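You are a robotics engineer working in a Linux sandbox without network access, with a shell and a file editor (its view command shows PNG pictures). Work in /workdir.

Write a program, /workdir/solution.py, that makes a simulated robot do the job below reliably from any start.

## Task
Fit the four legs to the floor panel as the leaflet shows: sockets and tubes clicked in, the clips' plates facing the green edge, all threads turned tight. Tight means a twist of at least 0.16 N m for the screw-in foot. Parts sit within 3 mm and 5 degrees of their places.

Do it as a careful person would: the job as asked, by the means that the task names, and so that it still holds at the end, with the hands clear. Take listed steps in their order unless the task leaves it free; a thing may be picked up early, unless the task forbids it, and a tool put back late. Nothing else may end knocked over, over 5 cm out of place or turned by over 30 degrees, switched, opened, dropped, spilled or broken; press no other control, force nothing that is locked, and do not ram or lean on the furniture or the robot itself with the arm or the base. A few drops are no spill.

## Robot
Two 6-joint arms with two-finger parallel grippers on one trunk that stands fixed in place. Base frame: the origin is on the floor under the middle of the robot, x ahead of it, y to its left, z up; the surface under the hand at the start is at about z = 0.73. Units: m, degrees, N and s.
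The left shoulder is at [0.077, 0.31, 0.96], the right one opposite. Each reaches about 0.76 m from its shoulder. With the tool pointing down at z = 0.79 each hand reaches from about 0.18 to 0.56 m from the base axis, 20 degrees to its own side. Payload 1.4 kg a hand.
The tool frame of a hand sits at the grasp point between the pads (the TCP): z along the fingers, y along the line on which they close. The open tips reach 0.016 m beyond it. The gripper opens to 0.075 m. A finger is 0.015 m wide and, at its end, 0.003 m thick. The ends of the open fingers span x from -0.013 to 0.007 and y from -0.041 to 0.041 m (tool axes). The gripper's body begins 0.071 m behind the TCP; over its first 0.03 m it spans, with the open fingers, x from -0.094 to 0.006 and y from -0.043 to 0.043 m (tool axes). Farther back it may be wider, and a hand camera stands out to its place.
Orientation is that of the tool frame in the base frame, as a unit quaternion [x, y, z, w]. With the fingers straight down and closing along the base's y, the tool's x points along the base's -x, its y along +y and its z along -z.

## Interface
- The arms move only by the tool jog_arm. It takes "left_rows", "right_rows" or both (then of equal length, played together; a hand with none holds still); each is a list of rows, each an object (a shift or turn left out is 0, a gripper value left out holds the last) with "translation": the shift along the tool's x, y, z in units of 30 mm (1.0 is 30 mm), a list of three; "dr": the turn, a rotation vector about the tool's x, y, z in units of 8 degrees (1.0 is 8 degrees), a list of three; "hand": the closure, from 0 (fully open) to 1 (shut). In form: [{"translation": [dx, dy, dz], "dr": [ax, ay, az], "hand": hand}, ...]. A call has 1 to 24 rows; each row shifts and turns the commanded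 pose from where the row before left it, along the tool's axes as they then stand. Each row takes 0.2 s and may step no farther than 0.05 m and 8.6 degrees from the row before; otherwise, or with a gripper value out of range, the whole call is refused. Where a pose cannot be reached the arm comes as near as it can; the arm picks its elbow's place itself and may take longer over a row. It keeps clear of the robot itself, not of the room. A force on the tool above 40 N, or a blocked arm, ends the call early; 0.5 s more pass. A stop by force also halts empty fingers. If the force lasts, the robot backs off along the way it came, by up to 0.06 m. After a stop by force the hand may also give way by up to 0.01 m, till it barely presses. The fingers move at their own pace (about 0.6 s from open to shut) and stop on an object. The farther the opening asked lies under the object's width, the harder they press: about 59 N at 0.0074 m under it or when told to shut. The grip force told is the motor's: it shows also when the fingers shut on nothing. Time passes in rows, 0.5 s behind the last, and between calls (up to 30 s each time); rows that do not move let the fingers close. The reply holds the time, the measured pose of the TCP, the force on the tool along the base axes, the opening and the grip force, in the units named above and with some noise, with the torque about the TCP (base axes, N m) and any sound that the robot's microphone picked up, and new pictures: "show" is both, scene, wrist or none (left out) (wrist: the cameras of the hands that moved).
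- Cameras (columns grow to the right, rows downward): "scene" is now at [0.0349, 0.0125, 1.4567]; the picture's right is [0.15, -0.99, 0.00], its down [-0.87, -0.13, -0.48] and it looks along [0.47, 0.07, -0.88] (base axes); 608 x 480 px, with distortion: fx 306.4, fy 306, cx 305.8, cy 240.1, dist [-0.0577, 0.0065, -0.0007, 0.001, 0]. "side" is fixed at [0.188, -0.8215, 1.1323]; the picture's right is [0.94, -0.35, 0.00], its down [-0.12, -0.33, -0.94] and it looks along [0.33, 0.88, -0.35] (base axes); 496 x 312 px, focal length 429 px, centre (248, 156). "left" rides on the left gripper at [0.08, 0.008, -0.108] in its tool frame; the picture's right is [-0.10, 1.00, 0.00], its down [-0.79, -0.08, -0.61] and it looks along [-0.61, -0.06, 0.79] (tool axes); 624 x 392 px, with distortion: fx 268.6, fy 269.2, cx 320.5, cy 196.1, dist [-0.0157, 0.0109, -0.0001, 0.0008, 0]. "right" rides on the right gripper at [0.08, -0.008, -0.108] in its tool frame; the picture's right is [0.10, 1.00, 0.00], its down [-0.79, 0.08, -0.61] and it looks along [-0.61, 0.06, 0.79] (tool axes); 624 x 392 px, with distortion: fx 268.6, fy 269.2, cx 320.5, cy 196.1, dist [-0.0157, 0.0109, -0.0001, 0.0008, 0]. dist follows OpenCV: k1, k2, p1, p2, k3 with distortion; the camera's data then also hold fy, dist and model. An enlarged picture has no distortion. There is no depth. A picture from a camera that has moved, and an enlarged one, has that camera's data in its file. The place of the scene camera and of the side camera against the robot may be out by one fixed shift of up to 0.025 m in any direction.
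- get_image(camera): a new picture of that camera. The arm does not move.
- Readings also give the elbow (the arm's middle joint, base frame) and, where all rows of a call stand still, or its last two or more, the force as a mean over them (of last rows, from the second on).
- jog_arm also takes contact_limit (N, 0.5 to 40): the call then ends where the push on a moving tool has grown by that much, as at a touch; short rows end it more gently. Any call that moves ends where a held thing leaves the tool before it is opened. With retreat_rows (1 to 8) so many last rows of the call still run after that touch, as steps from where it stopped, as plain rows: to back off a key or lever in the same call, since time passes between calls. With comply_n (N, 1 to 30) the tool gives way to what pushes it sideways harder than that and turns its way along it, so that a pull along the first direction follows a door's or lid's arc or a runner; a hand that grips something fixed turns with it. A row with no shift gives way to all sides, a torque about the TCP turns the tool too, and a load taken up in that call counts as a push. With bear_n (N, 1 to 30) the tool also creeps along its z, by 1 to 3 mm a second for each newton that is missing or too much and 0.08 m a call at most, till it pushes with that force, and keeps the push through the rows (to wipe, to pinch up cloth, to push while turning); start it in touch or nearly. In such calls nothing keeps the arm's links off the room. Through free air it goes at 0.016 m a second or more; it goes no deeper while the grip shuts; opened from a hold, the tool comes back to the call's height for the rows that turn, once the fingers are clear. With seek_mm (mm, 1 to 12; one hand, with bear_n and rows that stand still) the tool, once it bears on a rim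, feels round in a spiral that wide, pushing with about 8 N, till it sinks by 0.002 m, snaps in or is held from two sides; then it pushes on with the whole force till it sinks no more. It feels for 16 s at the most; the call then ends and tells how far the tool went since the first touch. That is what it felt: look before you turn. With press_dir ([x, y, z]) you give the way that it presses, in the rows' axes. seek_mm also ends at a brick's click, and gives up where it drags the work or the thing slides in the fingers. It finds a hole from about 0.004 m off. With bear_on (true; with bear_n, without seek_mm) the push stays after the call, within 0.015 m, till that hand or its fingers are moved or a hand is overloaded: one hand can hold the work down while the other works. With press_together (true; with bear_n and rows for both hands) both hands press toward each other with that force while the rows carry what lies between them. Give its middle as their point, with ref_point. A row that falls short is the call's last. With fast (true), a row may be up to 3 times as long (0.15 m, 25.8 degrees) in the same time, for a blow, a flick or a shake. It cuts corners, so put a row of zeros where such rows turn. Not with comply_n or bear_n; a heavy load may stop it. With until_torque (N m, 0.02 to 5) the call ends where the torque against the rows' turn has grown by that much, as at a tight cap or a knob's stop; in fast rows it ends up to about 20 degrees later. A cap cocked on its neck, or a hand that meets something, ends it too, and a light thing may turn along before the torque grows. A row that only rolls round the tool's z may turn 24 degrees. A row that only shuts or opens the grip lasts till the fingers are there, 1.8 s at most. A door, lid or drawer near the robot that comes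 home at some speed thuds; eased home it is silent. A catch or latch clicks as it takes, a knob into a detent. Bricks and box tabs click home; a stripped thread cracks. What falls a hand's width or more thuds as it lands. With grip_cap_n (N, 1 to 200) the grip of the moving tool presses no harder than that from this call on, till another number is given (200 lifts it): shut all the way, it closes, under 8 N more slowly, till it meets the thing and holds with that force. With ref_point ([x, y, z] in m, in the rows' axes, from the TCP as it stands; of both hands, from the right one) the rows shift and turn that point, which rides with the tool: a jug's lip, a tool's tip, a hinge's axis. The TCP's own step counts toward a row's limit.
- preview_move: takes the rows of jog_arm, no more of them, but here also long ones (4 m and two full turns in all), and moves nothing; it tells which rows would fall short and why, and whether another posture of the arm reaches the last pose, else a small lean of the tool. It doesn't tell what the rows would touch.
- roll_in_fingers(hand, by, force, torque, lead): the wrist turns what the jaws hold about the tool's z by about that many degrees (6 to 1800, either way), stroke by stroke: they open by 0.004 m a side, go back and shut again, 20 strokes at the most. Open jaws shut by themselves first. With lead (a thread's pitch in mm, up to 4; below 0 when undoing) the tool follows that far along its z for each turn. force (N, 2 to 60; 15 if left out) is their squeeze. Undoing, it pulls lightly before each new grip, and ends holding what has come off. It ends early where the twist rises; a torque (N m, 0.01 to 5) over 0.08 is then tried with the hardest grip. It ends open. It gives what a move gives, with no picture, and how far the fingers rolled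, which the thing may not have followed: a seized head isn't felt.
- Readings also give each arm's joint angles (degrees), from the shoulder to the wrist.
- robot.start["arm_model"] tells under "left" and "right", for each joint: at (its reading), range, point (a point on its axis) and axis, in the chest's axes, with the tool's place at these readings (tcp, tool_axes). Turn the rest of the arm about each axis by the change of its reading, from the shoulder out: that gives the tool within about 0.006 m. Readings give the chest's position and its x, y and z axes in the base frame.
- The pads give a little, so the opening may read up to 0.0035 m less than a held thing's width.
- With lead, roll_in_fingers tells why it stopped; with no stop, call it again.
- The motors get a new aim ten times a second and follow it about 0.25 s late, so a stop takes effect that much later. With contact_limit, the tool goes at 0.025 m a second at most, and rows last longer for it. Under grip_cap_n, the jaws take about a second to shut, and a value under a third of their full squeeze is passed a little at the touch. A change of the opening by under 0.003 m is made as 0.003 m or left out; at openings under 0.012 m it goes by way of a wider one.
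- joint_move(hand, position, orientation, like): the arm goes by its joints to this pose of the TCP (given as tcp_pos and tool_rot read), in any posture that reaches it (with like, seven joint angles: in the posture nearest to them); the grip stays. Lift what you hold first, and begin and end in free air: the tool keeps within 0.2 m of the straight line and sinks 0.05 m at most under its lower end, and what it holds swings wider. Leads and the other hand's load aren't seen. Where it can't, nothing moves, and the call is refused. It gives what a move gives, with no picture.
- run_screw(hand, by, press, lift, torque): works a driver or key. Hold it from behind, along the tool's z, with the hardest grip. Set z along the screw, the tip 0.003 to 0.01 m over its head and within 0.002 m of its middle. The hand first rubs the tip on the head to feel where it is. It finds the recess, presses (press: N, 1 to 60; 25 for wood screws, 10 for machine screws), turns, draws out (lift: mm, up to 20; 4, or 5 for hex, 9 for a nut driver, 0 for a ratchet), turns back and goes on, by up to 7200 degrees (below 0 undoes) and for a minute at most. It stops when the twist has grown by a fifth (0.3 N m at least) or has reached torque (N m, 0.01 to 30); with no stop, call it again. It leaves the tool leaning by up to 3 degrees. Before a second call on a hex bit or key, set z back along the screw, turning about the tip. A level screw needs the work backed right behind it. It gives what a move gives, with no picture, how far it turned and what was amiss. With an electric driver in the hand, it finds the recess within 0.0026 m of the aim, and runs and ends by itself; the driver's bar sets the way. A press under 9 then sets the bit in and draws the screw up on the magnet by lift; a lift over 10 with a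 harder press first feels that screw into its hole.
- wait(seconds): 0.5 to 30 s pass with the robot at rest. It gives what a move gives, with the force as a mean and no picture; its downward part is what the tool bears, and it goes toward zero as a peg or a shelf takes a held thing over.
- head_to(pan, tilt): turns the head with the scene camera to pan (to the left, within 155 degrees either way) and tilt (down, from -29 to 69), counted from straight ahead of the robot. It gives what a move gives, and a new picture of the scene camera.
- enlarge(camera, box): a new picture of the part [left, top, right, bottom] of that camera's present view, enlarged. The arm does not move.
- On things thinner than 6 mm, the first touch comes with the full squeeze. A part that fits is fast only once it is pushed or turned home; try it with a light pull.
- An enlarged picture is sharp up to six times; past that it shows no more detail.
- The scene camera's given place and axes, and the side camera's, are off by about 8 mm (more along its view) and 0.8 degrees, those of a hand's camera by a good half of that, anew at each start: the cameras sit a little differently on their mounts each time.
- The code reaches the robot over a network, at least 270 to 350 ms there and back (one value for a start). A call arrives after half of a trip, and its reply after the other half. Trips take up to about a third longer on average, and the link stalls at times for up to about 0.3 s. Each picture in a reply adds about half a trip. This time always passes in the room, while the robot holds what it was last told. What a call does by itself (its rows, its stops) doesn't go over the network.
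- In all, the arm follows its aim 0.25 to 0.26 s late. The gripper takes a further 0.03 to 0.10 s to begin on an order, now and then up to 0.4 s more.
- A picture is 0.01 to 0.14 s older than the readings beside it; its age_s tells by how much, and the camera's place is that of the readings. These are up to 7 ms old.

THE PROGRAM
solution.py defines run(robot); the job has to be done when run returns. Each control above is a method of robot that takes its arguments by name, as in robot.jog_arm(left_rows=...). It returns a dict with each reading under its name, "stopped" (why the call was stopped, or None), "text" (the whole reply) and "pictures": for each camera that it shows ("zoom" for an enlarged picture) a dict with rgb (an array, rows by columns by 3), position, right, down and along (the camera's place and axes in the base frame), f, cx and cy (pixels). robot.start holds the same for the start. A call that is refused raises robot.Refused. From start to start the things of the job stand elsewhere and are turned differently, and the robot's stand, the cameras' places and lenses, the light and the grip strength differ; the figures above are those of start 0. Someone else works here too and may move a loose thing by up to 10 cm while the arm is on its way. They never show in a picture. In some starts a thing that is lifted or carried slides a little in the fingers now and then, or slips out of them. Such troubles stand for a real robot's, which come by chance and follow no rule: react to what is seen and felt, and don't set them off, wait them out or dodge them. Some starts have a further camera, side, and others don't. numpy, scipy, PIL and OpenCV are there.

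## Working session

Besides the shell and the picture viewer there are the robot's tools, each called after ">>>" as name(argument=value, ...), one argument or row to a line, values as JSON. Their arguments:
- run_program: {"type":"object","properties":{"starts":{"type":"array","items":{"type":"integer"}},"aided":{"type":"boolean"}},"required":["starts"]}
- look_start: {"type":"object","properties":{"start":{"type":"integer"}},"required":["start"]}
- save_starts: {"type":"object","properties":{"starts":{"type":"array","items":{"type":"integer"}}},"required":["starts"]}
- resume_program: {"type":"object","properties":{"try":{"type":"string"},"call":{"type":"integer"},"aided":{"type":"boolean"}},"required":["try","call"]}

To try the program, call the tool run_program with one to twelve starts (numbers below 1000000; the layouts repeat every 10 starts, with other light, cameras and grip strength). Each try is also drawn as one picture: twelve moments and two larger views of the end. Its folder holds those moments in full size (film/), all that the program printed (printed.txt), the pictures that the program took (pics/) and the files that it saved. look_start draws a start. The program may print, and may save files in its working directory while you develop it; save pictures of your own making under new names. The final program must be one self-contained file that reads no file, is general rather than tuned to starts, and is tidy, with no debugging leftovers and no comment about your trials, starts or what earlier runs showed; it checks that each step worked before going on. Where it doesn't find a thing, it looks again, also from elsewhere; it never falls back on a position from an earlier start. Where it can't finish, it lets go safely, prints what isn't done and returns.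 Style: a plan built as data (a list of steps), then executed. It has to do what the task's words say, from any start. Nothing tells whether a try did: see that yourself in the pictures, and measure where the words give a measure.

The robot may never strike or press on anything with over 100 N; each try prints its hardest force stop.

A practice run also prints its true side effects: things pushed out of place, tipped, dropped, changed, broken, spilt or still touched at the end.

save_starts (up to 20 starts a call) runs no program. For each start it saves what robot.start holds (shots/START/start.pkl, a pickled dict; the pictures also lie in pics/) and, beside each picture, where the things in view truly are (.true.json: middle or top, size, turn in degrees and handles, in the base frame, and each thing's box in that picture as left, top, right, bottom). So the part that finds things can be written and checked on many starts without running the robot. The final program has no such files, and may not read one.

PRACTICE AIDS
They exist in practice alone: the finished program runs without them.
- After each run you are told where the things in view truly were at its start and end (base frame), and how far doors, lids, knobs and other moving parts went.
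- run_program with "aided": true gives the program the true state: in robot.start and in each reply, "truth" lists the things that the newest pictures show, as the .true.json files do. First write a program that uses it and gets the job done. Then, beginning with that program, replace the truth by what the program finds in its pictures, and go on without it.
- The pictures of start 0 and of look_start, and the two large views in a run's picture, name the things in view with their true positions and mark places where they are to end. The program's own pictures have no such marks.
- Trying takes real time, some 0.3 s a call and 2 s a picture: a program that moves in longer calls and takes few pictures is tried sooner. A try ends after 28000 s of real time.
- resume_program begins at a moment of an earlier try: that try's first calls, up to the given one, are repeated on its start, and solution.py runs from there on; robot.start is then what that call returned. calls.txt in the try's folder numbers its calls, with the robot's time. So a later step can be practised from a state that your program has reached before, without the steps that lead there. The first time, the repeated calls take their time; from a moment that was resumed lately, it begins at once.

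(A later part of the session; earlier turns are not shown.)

```bash
cd /workdir; cat src/h_work.py src/i_main.py
```

```text
# --------------------------------------------------------------------------------------
# Handling the parts
# --------------------------------------------------------------------------------------

SECOND_TRIES = np.array([(0, 0), (0, 0), (1.5, 0), (-1.5, 0), (0, 1.5), (0, -1.5)]) * MM     # offsets at a hole
FIRMEST_PUSH = 37.0                                 # N
TIGHT = 0.55                                        # N m: well over what is asked, well under what turns the panel


def stand_off(cell, arm, part, tool, opening):
    """Brings the open hand before a part and looks at it. Returns whether the part is where it was thought to be."""
    cell.travel_to(arm, tool @ shift(0, 0, -STAND_OFF), opening=min(opening, OPEN), show=True)
    cell.fix(arm, part.leg)
    before = part.pose
    if cell.sight(arm, part):
        return True
    if part.leg is not None:
        raise Trouble(f"the {part.kind} is not on leg {part.leg + 1} as it should be")
    if part.pose is before:
        cell.bench.parts.remove(part)
        cell.search(cell.wrist_view(arm))
        if cell.bench.missing(part.kind) > 0:
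            raise Trouble(f"a {part.kind} is no longer where it was")
    return False


def reach_in(arm, tool, opening):
    arm.opening = min(opening, OPEN)
    arm.glide(tool @ shift(0, 0, -0.03))
    arm.settle(tool @ shift(0, 0, -0.03), within=1.2 * MM)
    arm.glide(tool, 0.008)
    arm.settle(tool, tries=1)


def check_width(arm, part, grasp):
    if abs(arm.width + 0.7 * MM - grasp.width) > 2.5 * MM:
        raise Trouble(f"the fingers have not shut on the {part.kind} as they should")


def take(cell, arm, part, grasp):
    """Grips a part, and lifts it if it is loose. Returns False, with nothing touched, if the plan no longer fits."""
    bench, loose = cell.bench, part.leg is None
    options = Options(bench, part.kind, part.pose, [grasp], [arm], part, seated=not loose, step=5)
    hold = inverse(part.pose) @ options.best()[2]

    def entry():
        costs, chosen = weigh_entries(bench, arm, (part.pose @ hold)[None], grasp.width, part, options.lift)
        room, offset, _ = ENTRIES[chosen[0]]
        return part.pose @ hold @ offset, grasp.width + 2 * room, np.isfinite(costs[0])

    if not stand_off(cell, arm, part, *entry()[:2]):
        return False
    tool, opening, clear = entry()
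    if not clear:
        return False
    reach_in(arm, tool, opening)
    left_over = mismatch(inverse(hold), inverse(arm.tool) @ part.pose, PAD)
    arm.grasp(0)
    check_width(arm, part, grasp)
    arm.held, arm.grip = part, turned_about(inverse(hold), PAD, left_over * [1, 0, 1, 0, 1, 0])
    if loose:
        part.state = "held"
        arm.glide(shift(0, 0, options.lift) @ arm.wanted, rest=0)
    return True


def let_go(cell, arm):
    """Opens the fingers and draws them back."""
    part = arm.held
    arm.relax()
    room = ENTRIES[weigh_entries(cell.bench, arm, arm.tool[None], arm.width, part, 0.0)[1][0]][0]
    if part.leg is None:
        part.pose, part.state = arm.tool @ arm.grip, "loose"
    arm.held = None
    arm.grasp(min(arm.width + 2 * room + MM, OPEN))
    arm.glide(arm.wanted @ shift(0, 0, -STAND_OFF), 0.008, rest=0)


def hover(cell, arm, place, height, leg=None):
    """Carries the held part to a height over its place and looks. Returns how the part is spun about its axis there."""
    kind = arm.held.kind
    for _ in range(3):
        grasp = Grasp(inverse(arm.grip), arm.width)
        tool = Options(cell.bench, kind, place, [grasp], [arm], seated=leg is not None, step=5).best()[2]
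        spin = inverse(place) @ tool @ arm.grip
        cell.travel_to(arm, shift(0, 0, height) @ tool, show=True)
        slid = cell.look_in_hand(arm)
        cell.fix(arm, leg)
        if slid < 0.008:
            break
    return spin


def set_down(cell, arm, place):
    """Sets the held part down on a flat top."""
    spin = hover(cell, arm, place, 0.025)
    tool = place @ spin @ inverse(arm.grip)
    arm.glide(shift(0, 0, 0.006) @ tool, 0.008)
    arm.settle(shift(0, 0, 0.006) @ tool)
    arm.bear(shift(0, 0, -0.001) @ tool, apply(arm.grip, arm.held.shape.middle), 1.0)
    let_go(cell, arm)


def insert(cell, arm, leg):
    """Puts the held part on its leg, as far as it slides in freely, and keeps hold of it."""
    bench, part = cell.bench, arm.held
    seat = SEATS[part.kind]
    arm.clicked = False
    for offset in SECOND_TRIES:
        spin = hover(cell, arm, bench.seat(part.kind, leg), seat.depth + 0.02, leg)

        def tool(height):
            return shift(*offset, height) @ bench.seat(part.kind, leg) @ spin @ inverse(arm.grip)

        arm.glide(tool(seat.depth + 0.006), 0.008, rest=0)
        arm.settle(tool(seat.depth - MM), apply(arm.grip, EZ * seat.tip), 0.8 * MM, above=0.006, tries=4)
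        cell.look_in_hand(arm)
        if not cell.fix(arm, leg) and not offset.any():
            raise Trouble("the hand's camera cannot make out the panel")
        tip = apply(arm.grip, EZ * seat.tip)
        arm.settle(tool(seat.depth - MM), tip, 0.6 * MM, above=0.006, tries=5)
        arm.lower(tip, seat.height + seat.tip + seat.depth - 0.004)
        first = min(seat.depth, 0.022)
        arm.bear(tool(seat.depth - first), tip, 4.0)
        if apply(arm.tool, tip)[2] - seat.tip - seat.height < seat.depth - 0.65 * first:
            if first < seat.depth:
                arm.bear(tool(0), tip, 2.0)
            if apply(arm.tool, tip)[2] - seat.tip - seat.height < 0.008:
                part.pose, part.state, part.leg = bench.seat(part.kind, leg) @ spin, "placed", leg
                return
        arm.bear(tool(seat.depth + 0.015), tip, 0.0)
    raise Trouble(f"the {part.kind} does not go onto leg {leg + 1}")


def carry_out(cell, move, leg):
    if take(cell, move.arm, move.part, move.grasp):
        if move.place is None:
            insert(cell, move.arm, leg)
        else:
            set_down(cell, move.arm, move.place)


def bring(cell, kind, leg, dither):
    """Sees to it that a part of this kind is on the leg. Returns it, and the arm that still holds it, if any."""
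    for count in range(8):
        part = cell.bench.on_leg(kind, leg)
        if part:
            return part, next((arm for arm in cell.arms.values() if arm.held is part), None)
        cell.sweep(kind)
        carry_out(cell, plan_next(cell, kind, leg, dither + max(0, count - 2)), leg)
    raise Trouble(f"no {kind} has got to leg {leg + 1}")


def take_on_leg(cell, part, dither):
    """Grips a part that is on its leg, with the arm and grasp that suit best."""
    for _ in range(3):
        options = Options(cell.bench, part.kind, part.pose, GRASPS[part.kind], list(cell.arms.values()), part, seated=True)
        arm, grasp, _ = options.best(cell.random.uniform(0, dither + 1e-9, options.cost.shape)[..., None])
        if take(cell, arm, part, grasp):
            return arm
    raise Trouble(f"no hand has room to grip the {part.kind} on leg {part.leg + 1}")


# --------------------------------------------------------------------------------------
# The steps of the leaflet
# --------------------------------------------------------------------------------------

def press_home(arm):
    """Pushes the held part down in short pushes, each harder than the last, till it clicks."""
    part = arm.held
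    tip = apply(arm.grip, EZ * SEATS[part.kind].tip)
    give = abs(arm.bearing(tip) / STIFFNESS).max()
    steady, firmest = min(12.0, 7 * DEG / give), min(FIRMEST_PUSH, MOST_DEFLECTION / give)
    try:
        arm.push(tip, np.linspace(4, steady, 4))
        for force in np.linspace(steady, firmest, int((firmest - steady) / 3) + 2)[1:]:
            if not arm.clicked:
                arm.push(tip, [force, force, steady, steady])
    finally:
        if arm.clicked:
            part.state = "fitted"
    arm.push(tip, np.linspace(steady, 0, 3))


def click_in(cell, kind, leg, dither):
    part, arm = bring(cell, kind, leg, dither)
    if arm:
        if arm.clicked or firmest_push(arm.side, arm.q) > 20:
            press_home(arm)
        let_go(cell, arm)
    if part.state != "fitted":
        arm = take_on_leg(cell, part, dither)
        arm.clicked = False
        press_home(arm)
        let_go(cell, arm)
    if part.state != "fitted":
        raise Trouble(f"the {kind} on leg {leg + 1} has not clicked")
    part.pose = cell.bench.seat(kind, leg)


def slide_on(cell, kind, leg, dither):
    """Slides a clip down its tube and turns its plate toward the green edge."""
    bench = cell.bench
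    clip, arm = bring(cell, kind, leg, dither)
    for _ in range(6):
        if arm is None:
            arm = take_on_leg(cell, clip, dither)
            cell.look_in_hand(arm)
            turn_clip(cell, arm)
        let_go(cell, arm)
        cell.fix(arm, leg)
        if not cell.sight(arm, clip):
            raise Trouble(f"the clip is not on leg {leg + 1} as it should be")
        if bench.looks_home(clip):
            clip.state = "fitted"
            return
        arm = None
    raise Trouble(f"the clip on leg {leg + 1} does not face the green edge")


def turn_clip(cell, arm):
    """Turns the held clip about its tube toward the green edge, as far as the hand can go."""
    bench, clip = cell.bench, arm.held
    clip.pose = arm.tool @ arm.grip
    askew = bench.askew(clip)
    poses = bench.seat("clip", clip.leg) @ pose(rot(np.linspace(askew, 0, int(abs(askew) / (4 * DEG)) + 2)[1:, None] * EZ))
    tools = poses @ inverse(arm.grip)
    clear = np.isfinite(weigh_entries(bench, arm, tools, arm.width, clip, 0.0)[0])
    count = int(np.append(clear, False).argmin())
    if count:
        arm.follow(arm.model.joints(tools[:count])[0])
        clip.pose = poses[count - 1]


def screw_in(cell, kind, leg, dither):
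    """Turns a foot into its tube, stroke by stroke; long strokes at first, then short steps till the twist is felt."""
    bench = cell.bench
    foot, arm = bring(cell, kind, leg, dither)
    if arm:
        let_go(cell, arm)
    arm, grasp, first, last = plan_strokes(cell, foot)
    opening = grasp.width + 0.014

    def tool(spin, turned):
        sunk = THREAD_PITCH * min(turned, THREAD_TURN) / (2 * np.pi)
        return bench.seat(kind, leg) @ pose(rot(EZ * spin), -EZ * sunk) @ grasp.tool

    def arc(start, end, screwing):
        spins = np.linspace(start, end, int(abs(end - start) / (7.5 * DEG)) + 2)[1:]
        return arm.model.joints(np.array([tool(spin, foot.turned + screwing * (start - spin)) for spin in spins]))[0]

    spin = (first + last) / 2
    stand_off(cell, arm, foot, tool(spin, foot.turned), opening)
    seen = (SEATS[kind].height - foot.pose[2, 3]) / THREAD_PITCH * 2 * np.pi
    foot.turned = np.clip(foot.turned, seen - 240 * DEG, max(seen, 0) + 240 * DEG)
    reach_in(arm, tool(spin, foot.turned), opening)
    arm.held, twist = foot, 0.0
    while foot.turned < THREAD_TURN + 540 * DEG:
        arm.grasp(0, 40)
        check_width(arm, foot, grasp)
        while spin > last + DEG and twist < TIGHT:
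            along = (arm.model.joints(tool(spin - DEG, foot.turned))[0] - arm.model.joints(tool(spin, foot.turned))[0]) / DEG
            far = THREAD_TURN - 200 * DEG - foot.turned
            step = min(spin - last, max(far, 14 * DEG) if twist < 0.15 else min(4 * DEG, 0.5 / (STIFFNESS @ along ** 2)))
            arm.follow(arc(spin, spin - step, True), **({"until_torque": 0.7} if step > 15 * DEG else {}))
            spin, foot.turned = spin - step, foot.turned + step
            twist = (STIFFNESS * (arm.goal - arm.q)) @ along
        if twist >= TIGHT:
            foot.pose, foot.state = tool(0, THREAD_TURN) @ inverse(grasp.tool), "fitted"
            let_go(cell, arm)
            return
        arm.grasp(opening)
        arm.follow(arc(spin, first, False))
        spin = first
    raise Trouble(f"the foot on leg {leg + 1} does not get tight")


# --------------------------------------------------------------------------------------
# The plan and its execution
# --------------------------------------------------------------------------------------

MOST_FAILURES = 8                                   # of one step


def set_up(cell, dither):
    cell.find_board()
    cell.survey()
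    for arm in reversed(cell.arms.values()):
        cell.calibrate(arm)


def make_room(cell, dither):
    for _ in range(6):
        move = plan_making_room(cell)
        if move is None:
            return
        carry_out(cell, move, None)


def inspect(cell, dither):
    cell.survey()


def clear_hand(cell, arm):
    """After a failure: sets down or lets go of what the hand holds, and draws the hand back."""
    part = arm.held
    if part and part.state == "held" and arm.width > 0.012:
        arm.bear(shift(0, 0, 0.03) @ arm.wanted, PAD, 0.0)
        cell.look_in_hand(arm)
        set_down(cell, arm, plan_rest(cell, arm))
    elif abs(arm.goal - park_joints(arm.side)).max() > DEG:
        arm.relax()
        arm.held = None
        if part and part.state == "held":
            cell.bench.parts.remove(part)
        if arm.opening == 0:
            arm.grasp(min(max(arm.width, 0.035) + 0.014, OPEN))
        cell.draw_back(arm)


def put_down_anywhere(cell, arm):
    """Lowers what the hand holds till it touches something, and opens."""
    part, arm.held = arm.held, None
    if part in cell.bench.parts and part.state == "held":
        cell.bench.parts.remove(part)
        with contextlib.suppress(Trouble):
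            arm.glide(shift(0, 0, min(0, BOARD_TOP + 0.012 - arm.tool[2, 3])) @ arm.wanted, contact_limit=8)
    arm.grasp(min(arm.width + 0.014, OPEN))
    cell.draw_back(arm)


def recover(cell):
    """Empties and parks both hands."""
    for arm in sorted(cell.arms.values(), key=lambda arm: -abs(arm.goal - park_joints(arm.side)).max()):
        for way_out in (clear_hand, clear_hand, put_down_anywhere):
            try:
                way_out(cell, arm)
                cell.park(arm)
                break
            except (Trouble, cell.robot.Refused) as trouble:
                print(f"While clearing the {arm.side} hand: {trouble}.")


@dataclass
class Step:
    text: str
    action: callable
    part: tuple = ()                                # the kind and the leg, in a step that fits a part
    passed: bool = False
    failures: int = 0

    def done(self, cell):
        return cell.bench is not None and cell.bench.fitted(*self.part) if self.part else self.passed


def make_plan():
    def steps(action, kind, words):
        return [Step(words.format(leg + 1), action, (k, leg)) for k, leg in ORDER if k == kind]

    return [Step("find the kit and learn where the hands are", set_up),
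            *steps(click_in, "socket", "click in the socket of leg {}"),
            Step("move parts that the legs would hem in", make_room),
            *steps(click_in, "tube", "click in the tube of leg {}"),
            *steps(slide_on, "clip", "slide a clip onto leg {}, its plate toward the green edge"),
            *steps(screw_in, "foot", "screw in the foot of leg {} till it is tight"),
            Step("park the hands and inspect the work", inspect)]


def execute(cell, plan):
    """Does the first step that is not done, again and again; after a failure the bench is surveyed anew."""
    unsure = False
    for _ in range(6 * len(plan)):
        step = next((step for step in plan if not step.done(cell)), None)
        if step is None or step.failures >= MOST_FAILURES:
            return
        try:
            if unsure and plan[0].passed:
                cell.survey()
            else:
                plan[-1].passed = False
                step.action(cell, *step.part, dither=1.5 * max(0, step.failures - 1))
                step.passed = True
            unsure = False
        except (Trouble, cell.robot.Refused) as trouble:
            print(f"While trying to {step.text}: {trouble}.")
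            step.failures += 1
            unsure = True
            if cell.bench:
                recover(cell)


def run(robot):
    cell, plan = Cell(robot), make_plan()
    try:
        execute(cell, plan)
    finally:
        if cell.bench:
            recover(cell)
        left = [step.text for step in plan if not step.done(cell)]
        print("Not done: " + "; ".join(left) + "." if left else "All four legs are fitted.")
```

```bash
cd /workdir; cat src/c_vision.py
```

```text
# --------------------------------------------------------------------------------------
# Seeing: fitting the kit's edges to pictures
# --------------------------------------------------------------------------------------

def stated_camera(picture):
    axes = np.stack([picture["right"], picture["down"], picture["along"]], 1)
    return pose(Rotation.from_matrix(axes).as_matrix(), picture["position"])


def spread(metres, degrees):
    """Covariance of a pose that is known to about so much."""
    return np.diag(np.concatenate([np.broadcast_to(metres, 3), np.broadcast_to(degrees, 3) * DEG]) ** 2)


def sample(image, pixels):
    flat = pixels.reshape(len(pixels), -1, 2).astype(np.float32)
    values = cv2.remap(image, flat, None, cv2.INTER_LINEAR, borderMode=cv2.BORDER_REPLICATE)
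    return values.reshape(pixels.shape[:-1] + image.shape[2:])


class View:
    """A picture, the pose of its camera in the board's frame, and what is hidden in it."""

    def __init__(self, picture, camera):
        self.rgb = np.asarray(picture["rgb"], np.float32)
        self.size = np.array(self.rgb.shape[1::-1])
        self.focal = np.array([picture["f"], picture.get("fy", picture["f"])], float)
        self.centre = np.array([picture["cx"], picture["cy"]], float)
        self.dist = np.array(picture.get("dist", np.zeros(5)), float)
        self.camera = camera
        self.hidden = np.zeros(self.rgb.shape[:2], np.uint8)

    @property
    def eye(self):
        return self.camera[:3, 3]

    def project(self, points):
        local = (points - self.eye) @ self.camera[:3, :3]
        flat = np.clip(local[..., :2] / np.maximum(local[..., 2:], 5 * MM), -2.0, 2.0)
        if self.dist.any():
            k1, k2, p1, p2 = self.dist[:4]
            x, y = flat[..., 0], flat[..., 1]
            r2 = x * x + y * y
            gain = 1 + k1 * r2 + k2 * r2 * r2
            flat = np.stack([x * gain + 2 * p1 * x * y + p2 * (r2 + 2 * x * x),
                             y * gain + 2 * p2 * x * y + p1 * (r2 + 2 * y * y)], -1)
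        return flat * self.focal + self.centre

    def ray(self, pixels):
        """The lines of sight through pixels, with the distortion left out."""
        flat = (pixels - self.centre) / self.focal
        return np.concatenate([flat, np.ones_like(flat[..., :1])], -1) @ self.camera[:3, :3].T

    def on_level(self, pixel, z):
        ray = self.ray(pixel)
        return self.eye + ray * (z - self.eye[2]) / min(ray[2], -0.05)

    def copy(self, **changes):
        other = copy.copy(self)
        vars(other).update({"hidden": self.hidden.copy(), **changes})
        other.size = np.array(other.hidden.shape[::-1])
        return other

    def shrunk(self, scale):
        rgb, hidden = (cv2.resize(image, None, fx=scale, fy=scale, interpolation=cv2.INTER_AREA) for image in (self.rgb, self.hidden))
        return self.copy(rgb=rgb, hidden=hidden, focal=self.focal * scale, centre=(self.centre + 0.5) * scale - 0.5)

    def cropped(self, corner, size):
        """An empty square of this view, to paint on."""
        return self.copy(hidden=np.zeros((size, size), np.uint8), centre=self.centre - corner)

    def shows(self, pixels, border=3):
        within = np.all((pixels > border) & (pixels < self.size - 1 - border), -1)
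        index = np.clip(pixels + 0.5, 0, self.size - 1).astype(int)
        return within & (self.hidden[index[..., 1], index[..., 0]] == 0)

    def paint(self, mask, pieces, margin=0):
        for piece in pieces:
            hull = cv2.convexHull(np.round(self.project(piece) * 4).astype(np.int32))
            cv2.fillConvexPoly(mask, hull, 1, shift=2)
            if margin:
                cv2.polylines(mask, [hull], True, 1, 2 * margin, shift=2)
        return mask

    def hide(self, pieces, margin=3):
        self.paint(self.hidden, pieces, margin)

    def warmth(self, blur=1.0):
        soft = cv2.GaussianBlur(self.rgb, (0, 0), blur)
        return np.log((soft[..., 0] + 6) / (soft[..., 2] + 6))


def find_edges(view, shape, points, tangents, kinds, reach):
    """Looks across each model edge for an edge in the picture, within reach (pixels, one for each point).

    Returns the pixels, their normals, the offsets at which edges lie, and the edges' contrast.
    """
    pixels = view.project(points)
    along = unit(view.project(points + 1e-4 * tangents) - pixels)
    normals = along[:, ::-1] * [-1, 1]
    stride = max(0.5, reach.max() / 14)
    offsets = np.arange(-int(reach.max() / stride) - 5, int(reach.max() / stride) + 6) * stride
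    line = pixels[:, None] + offsets[:, None] * normals[:, None]
    profile = sum(sample(view.rgb, line + s * max(1, stride) * along[:, None]) for s in (-1, 0, 1)) / 3
    sigma = max(1.0 / stride, 1.0)
    light = profile.mean(2)
    level = light.mean(1, keepdims=True) + 15
    rise = ndimage.gaussian_filter1d(light, sigma, order=1) * sigma * 2.5 / level
    tint = ndimage.gaussian_filter1d(profile[..., 0] - profile[..., 2], sigma, order=1) * sigma * 2.5 / level
    either = np.hypot(rise, tint)
    outline = np.hypot(np.maximum(rise, 0), tint) if shape.dark else either
    wood = -ndimage.gaussian_filter1d(profile[..., 0], sigma, order=1) * sigma * 2.5 / level
    stripe = (ndimage.gaussian_filter1d(light, sigma) - ndimage.gaussian_filter1d(light, 2.5 * sigma)) * 2.5 / level
    strength = np.choose(kinds[:, None], [outline, either, stripe, wood])
    before, middle, after = strength[:, :-2], strength[:, 1:-1], strength[:, 2:]
    closeness = (offsets[1:-1] / reach[:, None]) ** 2
    peaks = np.where((middle > before) & (middle >= after) & (closeness <= 1), middle * np.exp(-0.7 * closeness), 0)
    rows, best = np.arange(len(points)), peaks.argmax(1)
    a, b, c = before[rows, best], middle[rows, best], after[rows, best]
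    found = offsets[best + 1] + stride * np.clip(0.5 * (a - c) / np.minimum(a - 2 * b + c, -1e-9), -0.5, 0.5)
    return pixels, normals, found, np.where(peaks[rows, best] > 0, b, 0)


class Edges:
    """A shape's edges at pose T, measured against a view. The reach is in metres at the edge, or in pixels."""

    def __init__(self, view, shape, T, reach, in_pixels=False):
        points, tangents, kinds = shape.edges(apply(inverse(T), view.eye))
        points, tangents = apply(T, points), tangents @ T[:3, :3].T
        shown = view.shows(view.project(points))
        points, tangents, self.kinds = points[shown], tangents[shown], kinds[shown]
        self.points, self.slope, self.error, self.hit = points, points, np.zeros(0), np.zeros(0, bool)
        if len(points):
            pixel = np.maximum((points - view.eye) @ view.camera[:3, 2], 0.02) / view.focal[0]
            window = np.full(len(points), float(reach)) if in_pixels else np.maximum(reach / pixel, 2.0)
            pixels, normals, found, contrast = find_edges(view, shape, points, tangents, self.kinds, window)
            slope = np.stack([np.sum((view.project(points + 1e-5 * e) - pixels) * normals, 1) for e in np.eye(3)], 1) / 1e-5
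            noise = np.maximum(window / 5, 0.35) * np.where(self.kinds == CREASE, 1.6, 1.0)
            good = contrast > 0.07
            self.points, self.slope, self.error = points[good], (slope / noise[:, None])[good], (found / noise)[good]
            self.hit = good & (abs(found) < np.maximum(1.0, 0 if in_pixels else 0.7 * MM / pixel))

    def rows(self, pivot):
        """How each error changes with a shift of the pivot and a turn about it."""
        return np.concatenate([self.slope, np.cross(self.points - pivot, self.slope)], 1)

    def share(self, *kinds):
        """The share of the edge points of these kinds that lie on an edge in the picture."""
        chosen = np.isin(self.kinds, kinds)
        return self.hit[chosen].sum() / (chosen.sum() + 2)

    @property
    def support(self):
        return self.share(OUTLINE, CREASE, STRIPE, WOOD_EDGE)


@dataclass
class Fit:
    pose: np.ndarray
    covariance: np.ndarray                          # of a shift of the pivot and a turn about it
    edges: Edges


def turned_about(T, pivot, step):
    R = rot(step[3:])
    return pose(R, pivot + step[:3] - R @ pivot) @ T


def mismatch(A, B, pivot):
    """The shift of the pivot and the turn about it that carry pose A to pose B."""
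    D = B @ inverse(A)
    return np.concatenate([(D[..., :3, :3] @ pivot[..., None])[..., 0] + D[..., :3, 3] - pivot, rotvec(D[..., :3, :3])], -1)


def robust_step(rows, error, covariance, drift):
    """The step that best removes the errors, heeding few of the large ones, and its covariance."""
    prior, step = np.linalg.inv(covariance), np.zeros(len(drift))
    for softness in (3.0, 2.0, 1.5, 1.0, 1.0):
        weight = 0.25 / (1 + ((error - rows @ step) / softness) ** 2)
        information = (rows.T * weight) @ rows + prior
        step = np.linalg.solve(information, (rows.T * weight) @ error - prior @ drift)
    return step, np.linalg.inv(information)


def fit(shape, view, T, covariance, reaches, pivot=None, in_pixels=False, expected=None):
    """Moves a shape from pose T till its edges lie on those in the view, narrowing the search through the reaches.

    The covariance tells how far the shape may be from the expected pose (T, if none is given).
    """
    expected = T if expected is None else expected
    anchor = shape.middle if pivot is None else apply(inverse(expected), pivot)
    for reach in reaches:
        edges, centre = Edges(view, shape, T, reach, in_pixels), apply(T, anchor)
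        step, doubt = robust_step(edges.rows(centre), edges.error, covariance, mismatch(expected, T, apply(expected, anchor)))
        T = turned_about(T, centre, step)
    if shape.round:
        T = pose(swing(expected[:3, 2], T[:3, 2]) @ expected[:3, :3], T[:3, 3])
    return Fit(T, doubt, edges)


def locate_camera(view, panel, pivot, covariance, play, reaches, landmarks=()):
    """Corrects the view's camera from the woodwork's edges, and the pose of the panel, which lies loose.

    Play is how far the panel may have slid. Landmarks are (view, shape, pose on the panel) of things fitted to it.
    Returns the panel's pose, the camera's covariance, and the edges of the board and of the panel.
    """
    prior = np.diag(np.concatenate([np.zeros(6), [play ** 2, play ** 2, (play / 0.2) ** 2]]))
    prior[:6, :6] = covariance
    drift = np.zeros(9)
    for reach in reaches:
        groups = [Edges(view, FIXTURE_EDGES, np.eye(4), reach, True), Edges(view, PANEL_EDGES, panel, reach, True)]
        for own_view, shape, T in landmarks:
            own_view.camera = view.camera
            groups.append(Edges(own_view, shape, panel @ T, reach, True))
        rows = [np.column_stack([g.rows(pivot), g.rows(panel[:3, 3])[:, [0, 1, 5]] * (g is not groups[0])]) for g in groups]
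        step, doubt = robust_step(np.concatenate(rows), np.concatenate([g.error for g in groups]), prior, drift)
        drift += step
        view.camera = inverse(turned_about(np.eye(4), pivot, step[:6])) @ view.camera
        panel = turned_about(panel, panel[:3, 3], np.array([*step[6:8], 0, 0, 0, step[8]]))
    return panel, doubt[:6, :6], groups[0], groups[1]


def search_board(view):
    """The board's pose in the frame of the view's camera pose, from the pattern of blue and wood."""
    cell = 5 * MM
    xs, ys = np.arange(0.05, 1.0, cell), np.arange(-0.9, 0.9, cell)
    grid = np.stack(np.broadcast_arrays(xs[:, None], ys, BOARD_TOP), -1)
    flat = sample(view.warmth(), view.project(grid))
    local = np.stack(np.broadcast_arrays(np.arange(-0.2, 0.22, cell)[:, None], np.arange(-0.49, 0.49, cell), 0.0), -1)
    best = (-1.0, None)
    for yaw in np.arange(-24, 25, 2) * DEG:
        pattern = (ground(local @ rot(EZ * yaw)) != BOARD_TOP).astype(np.float32)
        _, score, _, (column, row) = cv2.minMaxLoc(cv2.matchTemplate(flat, pattern, cv2.TM_CCOEFF_NORMED))
        if score > best[0]:
            best = (score, pose(rot(EZ * yaw), np.array([xs[row], ys[column], 0]) - local[0, 0]))
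    return best[1] if best[0] > 0.4 else None


def shown_ground(view, panel, border):
    """Points on and round the board that the view shows, and which of them are on the blue."""
    points = corners(np.arange(-0.185, 0.21, 0.011), np.arange(-0.48, 0.49, 0.011), [0])
    points[:, 2] = ground(points, panel)
    points = points[view.shows(view.project(points), border)]
    return points, points[:, 2] == BOARD_TOP


def search_camera(view, panel, pivot, metres, degrees):
    """Turns and shifts the view's camera about the pivot till the pattern of blue and wood is met."""
    points, blue = shown_ground(view, panel, 25)
    if min(blue.sum(), (~blue).sum()) < 20:
        return
    wanted = unit(blue.mean() - blue)
    random = np.random.default_rng(0)
    best, width = np.zeros(6), np.array([metres] * 3 + [degrees * DEG] * 3)
    for blur in (10, 7, 5, 3, 2):
        warmth = view.warmth(blur)
        steps = best + np.concatenate([np.zeros((1, 6)), random.normal(size=(150, 6))]) * width
        moved = (points - pivot) @ np.swapaxes(rot(steps[:, 3:]), 1, 2) + (pivot + steps[:, None, :3])
        seen = sample(warmth, view.project(moved))
        score = unit(seen - seen.mean(1, keepdims=True)) @ wanted
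        best, width = steps[np.argsort(-score)[:5]].mean(0), width * 0.6
    view.camera = inverse(turned_about(np.eye(4), pivot, best)) @ view.camera


def search_panel(view):
    """The panel's rough pose: where its edges have wood within and none without."""
    tries = corners(np.arange(-0.11, 0.111, 0.006), np.arange(-0.11, 0.111, 0.006), np.arange(-30, 31, 3) * DEG)
    rim = corners((-0.115, 0.135), np.linspace(-0.13, 0.13, 9), [PANEL_TOP])
    sides = corners(np.linspace(-0.1, 0.12, 8), (-0.15, 0.15), [PANEL_TOP])
    outward = np.concatenate([np.sign(rim) * EX, np.sign(sides) * EY]) * 0.009
    poses, warmth = pose(rot(tries[:, 2:] * EZ), tries * [1, 1, 0]), view.warmth(4)
    within, without = (sample(warmth, view.project(apply(poses, np.concatenate([rim, sides]) + way * outward))) for way in (-1, 1))
    return poses[(within - without).sum(1).argmax()]


# --------------------------------------------------------------------------------------
# Finding the loose parts
# --------------------------------------------------------------------------------------

def tilted(*tilts):
    """Axes of a round part for each (tilt from upright in degrees, number of directions)."""
    return [tool_axes(k * 2 * np.pi / count, np.pi - tilt * DEG) for tilt, count in tilts for k in range(count)]


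def spun(tip, count):
    return [rot(EZ * k * 2 * np.pi / count) @ rot(tip * DEG) for k in range(count)]


RESTING = {                                         # the ways in which a part lies on a flat top
    "socket": tilted((0, 1), (26, 16), (109, 18), (180, 1)),
    "tube": tilted((0, 1), (90, 40), (180, 1)),
    "foot": tilted((0, 1), (63, 18), (180, 1)),
    "clip": spun(EX * 0, 30) + spun(EY * -90, 16) + spun(EX * 90, 16),
}
LEANING = {                                         # and further ones against something
    "socket": tilted((13, 8), (45, 14), (80, 14)),
    "tube": tilted((20, 8), (45, 12), (78, 30), (102, 30)),
    "foot": tilted((18, 8), (35, 12), (50, 14), (90, 14), (160, 8)),
    "clip": spun(EY * 90, 12),
}


def stitched(overview, pictures, focal=1400.0):
    """One view made of enlarged pictures, each as bright as its part of the overview."""
    tiles = [View(picture, overview.camera) for picture in pictures]
    spans = np.array([(-tile.centre / tile.focal, (tile.size - tile.centre) / tile.focal) for tile in tiles])
    centre, size = -spans.min((0, 1)) * focal, np.ceil(np.ptp(spans, axis=(0, 1)) * focal).astype(int).tolist()
    view = View({"rgb": np.zeros((size[1], size[0], 3)), "f": focal, "cx": centre[0], "cy": centre[1]}, overview.camera)
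    view.hidden[:] = 1
    for tile in tiles:
        rays = tile.ray(corners(*(np.linspace(0.1, 0.9, 20) * n for n in tile.size), [0])[:, :2]) + tile.eye
        gain = np.median((sample(overview.rgb, overview.project(rays)[None]) + 5) / (sample(tile.rgb, tile.project(rays)[None]) + 5))
        scale = focal / tile.focal
        onto = np.column_stack([np.diag(scale), centre - scale * tile.centre])
        cv2.warpAffine(tile.rgb * np.float32(gain), onto, size, view.rgb, cv2.INTER_LINEAR, cv2.BORDER_TRANSPARENT)
        cv2.warpAffine(tile.hidden, onto, size, view.hidden, cv2.INTER_NEAREST, cv2.BORDER_TRANSPARENT)
    return view


def rested(shape, T, eye, panel):
    """Pose T, slid along the line of sight till the part rests on the woodwork."""
    middle = apply(T, shape.middle)
    slides = (np.arange(TABLE_TOP + 0.005, PANEL_TOP + 0.075, 0.7 * MM) - middle[2])[:, None] * (eye - middle) / (eye - middle)[2]
    points = apply(T, shape.points) + slides[:, None]
    clear = (points[..., 2] - ground(points, panel, 2 * MM, holes=True)).min(1) > -0.4 * MM
    return shift(*slides[clear.argmax()]) @ T


@dataclass
class Guess:
    kind: str
    pose: np.ndarray
    resting: bool
    cover: float = 1.3
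    score: float = 0.0


def grain_of(view):
    """How the picture's edges run at each pixel: a vector at twice their angle, of length 1 for a clear edge."""
    light = np.log(cv2.GaussianBlur(view.rgb.mean(2), (0, 0), 0.9) + 15)
    dx, dy = (cv2.Sobel(light, cv2.CV_32F, *order, scale=1 / 8) for order in ((1, 0), (0, 1)))
    grain = np.dstack([dy * dy - dx * dx, -2 * dx * dy]) / (dx * dx + dy * dy + 0.025 ** 2)[..., None]
    return cv2.GaussianBlur(grain, (0, 0), 0.8)


class Finder:
    """Finds parts in a view by their colour, which is neither the board's blue nor wood, and by their outline."""
    CELL = 1.6 * MM

    def __init__(self, view, panel):
        self.view, self.panel, self.grain = view, panel, grain_of(view)
        self.small = small = view.shrunk(min(1.0, norm(view.eye - view.on_level(view.size / 2, BOARD_TOP)) / view.focal[0] / self.CELL))
        points, blue = shown_ground(small, panel, 2)
        warmth, light = small.warmth(0.6), small.rgb.mean(2)
        cold, warm, bright = (np.median(sample(image, small.project(points[chosen])[None])) if chosen.any() else np.nan
                              for image, chosen in ((warmth, blue), (warmth, ~blue), (light, blue)))
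        self.light = light / bright
        tone = (warmth - cold) / (warm - cold)
        coloured = np.clip(np.minimum((tone - 0.11) / 0.06, (0.72 - tone) / 0.1), -1, 1)
        dark = np.clip((0.30 - self.light) / 0.08, -1, 1)
        self.zone = self._mask([corners((TABLE[0] + 0.003, 0.232), (TABLE[2] + 0.004, TABLE[3] - 0.004), [TABLE_TOP])])
        plain = self.zone & ~self._mask([apply(panel, GREEN_EDGE)], 1)
        self.likeness = np.where(plain, np.maximum(coloured, np.where(tone < 1.0, dark, -1)), np.maximum(dark, 0))
        self.likeness = np.nan_to_num(self.likeness * (small.hidden == 0)).astype(np.float32)
        self.tried = np.zeros_like(self.zone)

    def _mask(self, pieces, margin=0):
        return self.small.paint(np.zeros_like(self.small.hidden), pieces, margin) > 0

    def score(self, shape, found):
        """How well a fit explains the picture: about 1 for a part in full view."""
        inside = self._mask([apply(found.pose, piece) for piece in shape.pieces])
        filled = self.likeness[inside].sum() / (abs(self.likeness[inside]).sum() + 0.15 * inside.sum() + 1)
        shade = np.percentile(self.light[inside], 75) if inside.any() else 0
        wrong_shade = np.clip((shade - 1.0) / 0.3 if shape.dark else (1.0 - shade) / 0.3, 0, 1)
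        return 0.45 * found.edges.share(OUTLINE) + 0.3 * found.edges.share(CREASE, STRIPE) + 0.3 * filled - 0.3 * wrong_shade

    def claim(self, shape, T):
        """Takes a part that is accounted for out of the search."""
        pieces = [apply(T, piece) for piece in shape.pieces]
        self.likeness[self._mask(pieces)] = 0
        self.tried |= self._mask(pieces, 1)
        self.view.hide(pieces, 1)

    def _cover(self, kind, seed):
        """For each way of lying, the pose whose silhouette best covers the patch round the seed, and how well."""
        shape, small = SHAPES[kind], self.small
        place = small.on_level(seed, BOARD_TOP + 0.02)
        half = int(shape.radius * 1.25 * small.focal[0] / ((place - small.eye) @ small.camera[:3, 2])) + 3
        window = cv2.getRectSubPix(self.likeness, (4 * half + 1,) * 2, tuple(map(float, seed)))
        stamp_view = small.cropped(seed - half, 2 * half + 1)
        for number, axes in enumerate(RESTING[kind] + LEANING[kind]):
            T = pose(axes, place - axes @ shape.middle)
            stamp = stamp_view.paint(np.zeros_like(stamp_view.hidden), [apply(T, piece) for piece in shape.pieces])
            ring = cv2.dilate(stamp, np.ones((5, 5), np.uint8)) - stamp
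            match = cv2.matchTemplate(window, np.float32(stamp / stamp.sum() - 0.6 * ring / ring.sum()), cv2.TM_CCORR)
            _, best, _, at = cv2.minMaxLoc(match, stamp[::-1, ::-1].copy())
            T = pose(axes, small.on_level(seed + at - half, place[2]) - axes @ shape.middle)
            yield Guess(kind, T, number < len(RESTING[kind]), best)

    def _align(self, guess):
        """Slides a guess to where the picture's edges run most like its own."""
        shape, view = SHAPES[guess.kind], self.view
        points, tangents, _ = shape.edges(apply(inverse(guess.pose), view.eye))
        pixels, ahead = (view.project(apply(guess.pose, p)) for p in (points, points + 1e-4 * tangents))
        direction = 2 * np.arctan2(*(ahead - pixels).T[::-1])
        offsets = corners(range(-8, 9), range(-8, 9), [0])[:, :2] * max(1, view.focal[0] / self.small.focal[0] / 2.7)
        grain = sample(self.grain, pixels + offsets[:, None])
        response = (grain[..., 0] @ np.cos(direction) + grain[..., 1] @ np.sin(direction)) / (len(points) + 10)
        middle = apply(guess.pose, shape.middle)
        guess.pose = shift(*view.on_level(view.project(middle) + offsets[response.argmax()], middle[2]) - middle) @ guess.pose
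        guess.score = guess.cover + 1.5 * response.max()
        return guess

    def refine(self, guess, reaches=(2, 1.5)):
        shape, T = SHAPES[guess.kind], guess.pose
        tilt = 1.0 if guess.resting else 6.0
        for lateral, stage in ((0.003, reaches), (0.002, (1.2, 1.0))):
            found = fit(shape, self.view, rested(shape, T, self.view.eye, self.panel),
                        spread([lateral, lateral, 0.0007], [tilt, tilt, 10]), np.array(stage) * MM)
            T = found.pose
        return Guess(guess.kind, T, guess.resting, guess.cover,
                     self.score(shape, found) + 0.15 * (guess.cover - 1.3) + 0.04 * guess.resting)

    def seated(self, kind, seat):
        """How well, and just where, a part of this kind shows at its seat on a leg."""
        shape = SHAPES[kind]
        starts = {"clip": [seat @ pose(R) for R in spun(EX * 0, 24)],
                  "foot": [shift(0, 0, -down * MM) @ seat for down in (0, 3, 6, 9)]}.get(kind, [seat])
        fits = [fit(shape, self.view, T, spread([0.7 * MM, 0.7 * MM, 1.5 * MM], [1, 1, 6]), np.array([3, 2, 1.2, 1]) * MM) for T in starts]
        return max((Guess(kind, found.pose, True, score=self.score(shape, found)) for found in fits), key=lambda g: g.score)

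    def _explain(self, seed):
        """The part that best explains the patch round the seed."""
        guesses = sorted((g for kind in SHAPES for g in self._cover(kind, seed)), key=lambda g: -g.cover)
        guesses = [g for i, g in enumerate(guesses) if g.cover > max(0.55, guesses[0].cover - 0.4) and (i < 30 or g.resting)]
        guesses = sorted(map(self._align, guesses[:70]), key=lambda g: -g.score)
        guesses = [g for g in guesses[:7] if g.score > guesses[0].score - 0.25]
        best = max(map(self.refine, guesses), key=lambda g: g.score, default=None)
        if best is None:
            return None
        freed = [self.refine(Guess(best.kind, best.pose, False, best.cover), reaches) for reaches in ((2, 1.5), (4, 3, 2))]
        best = max(best, *freed, key=lambda g: g.score)
        if best.kind == "tube":
            best = max(best, self.refine(Guess("tube", best.pose @ END_FOR_END, best.resting, best.cover)), key=lambda g: g.score)
        return best

    def search(self):
        """Returns a guess for each part that shows and has not been claimed."""
        parts = []
        for _ in range(40):
            depth = cv2.distanceTransform(np.uint8((self.likeness > 0.3) & self.zone & ~self.tried), cv2.DIST_L2, 3)
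            _, thickness, _, seed = cv2.minMaxLoc(depth)
            if thickness < 3.2:
                break
            best = self._explain(np.array(seed))
            if best and best.score > 0.55:
                parts.append(best)
                self.claim(SHAPES[best.kind], best.pose)
            self.tried |= cv2.circle(np.zeros_like(self.small.hidden), seed, int(1.5 * thickness) + 4, 1, -1) > 0
        return parts
```

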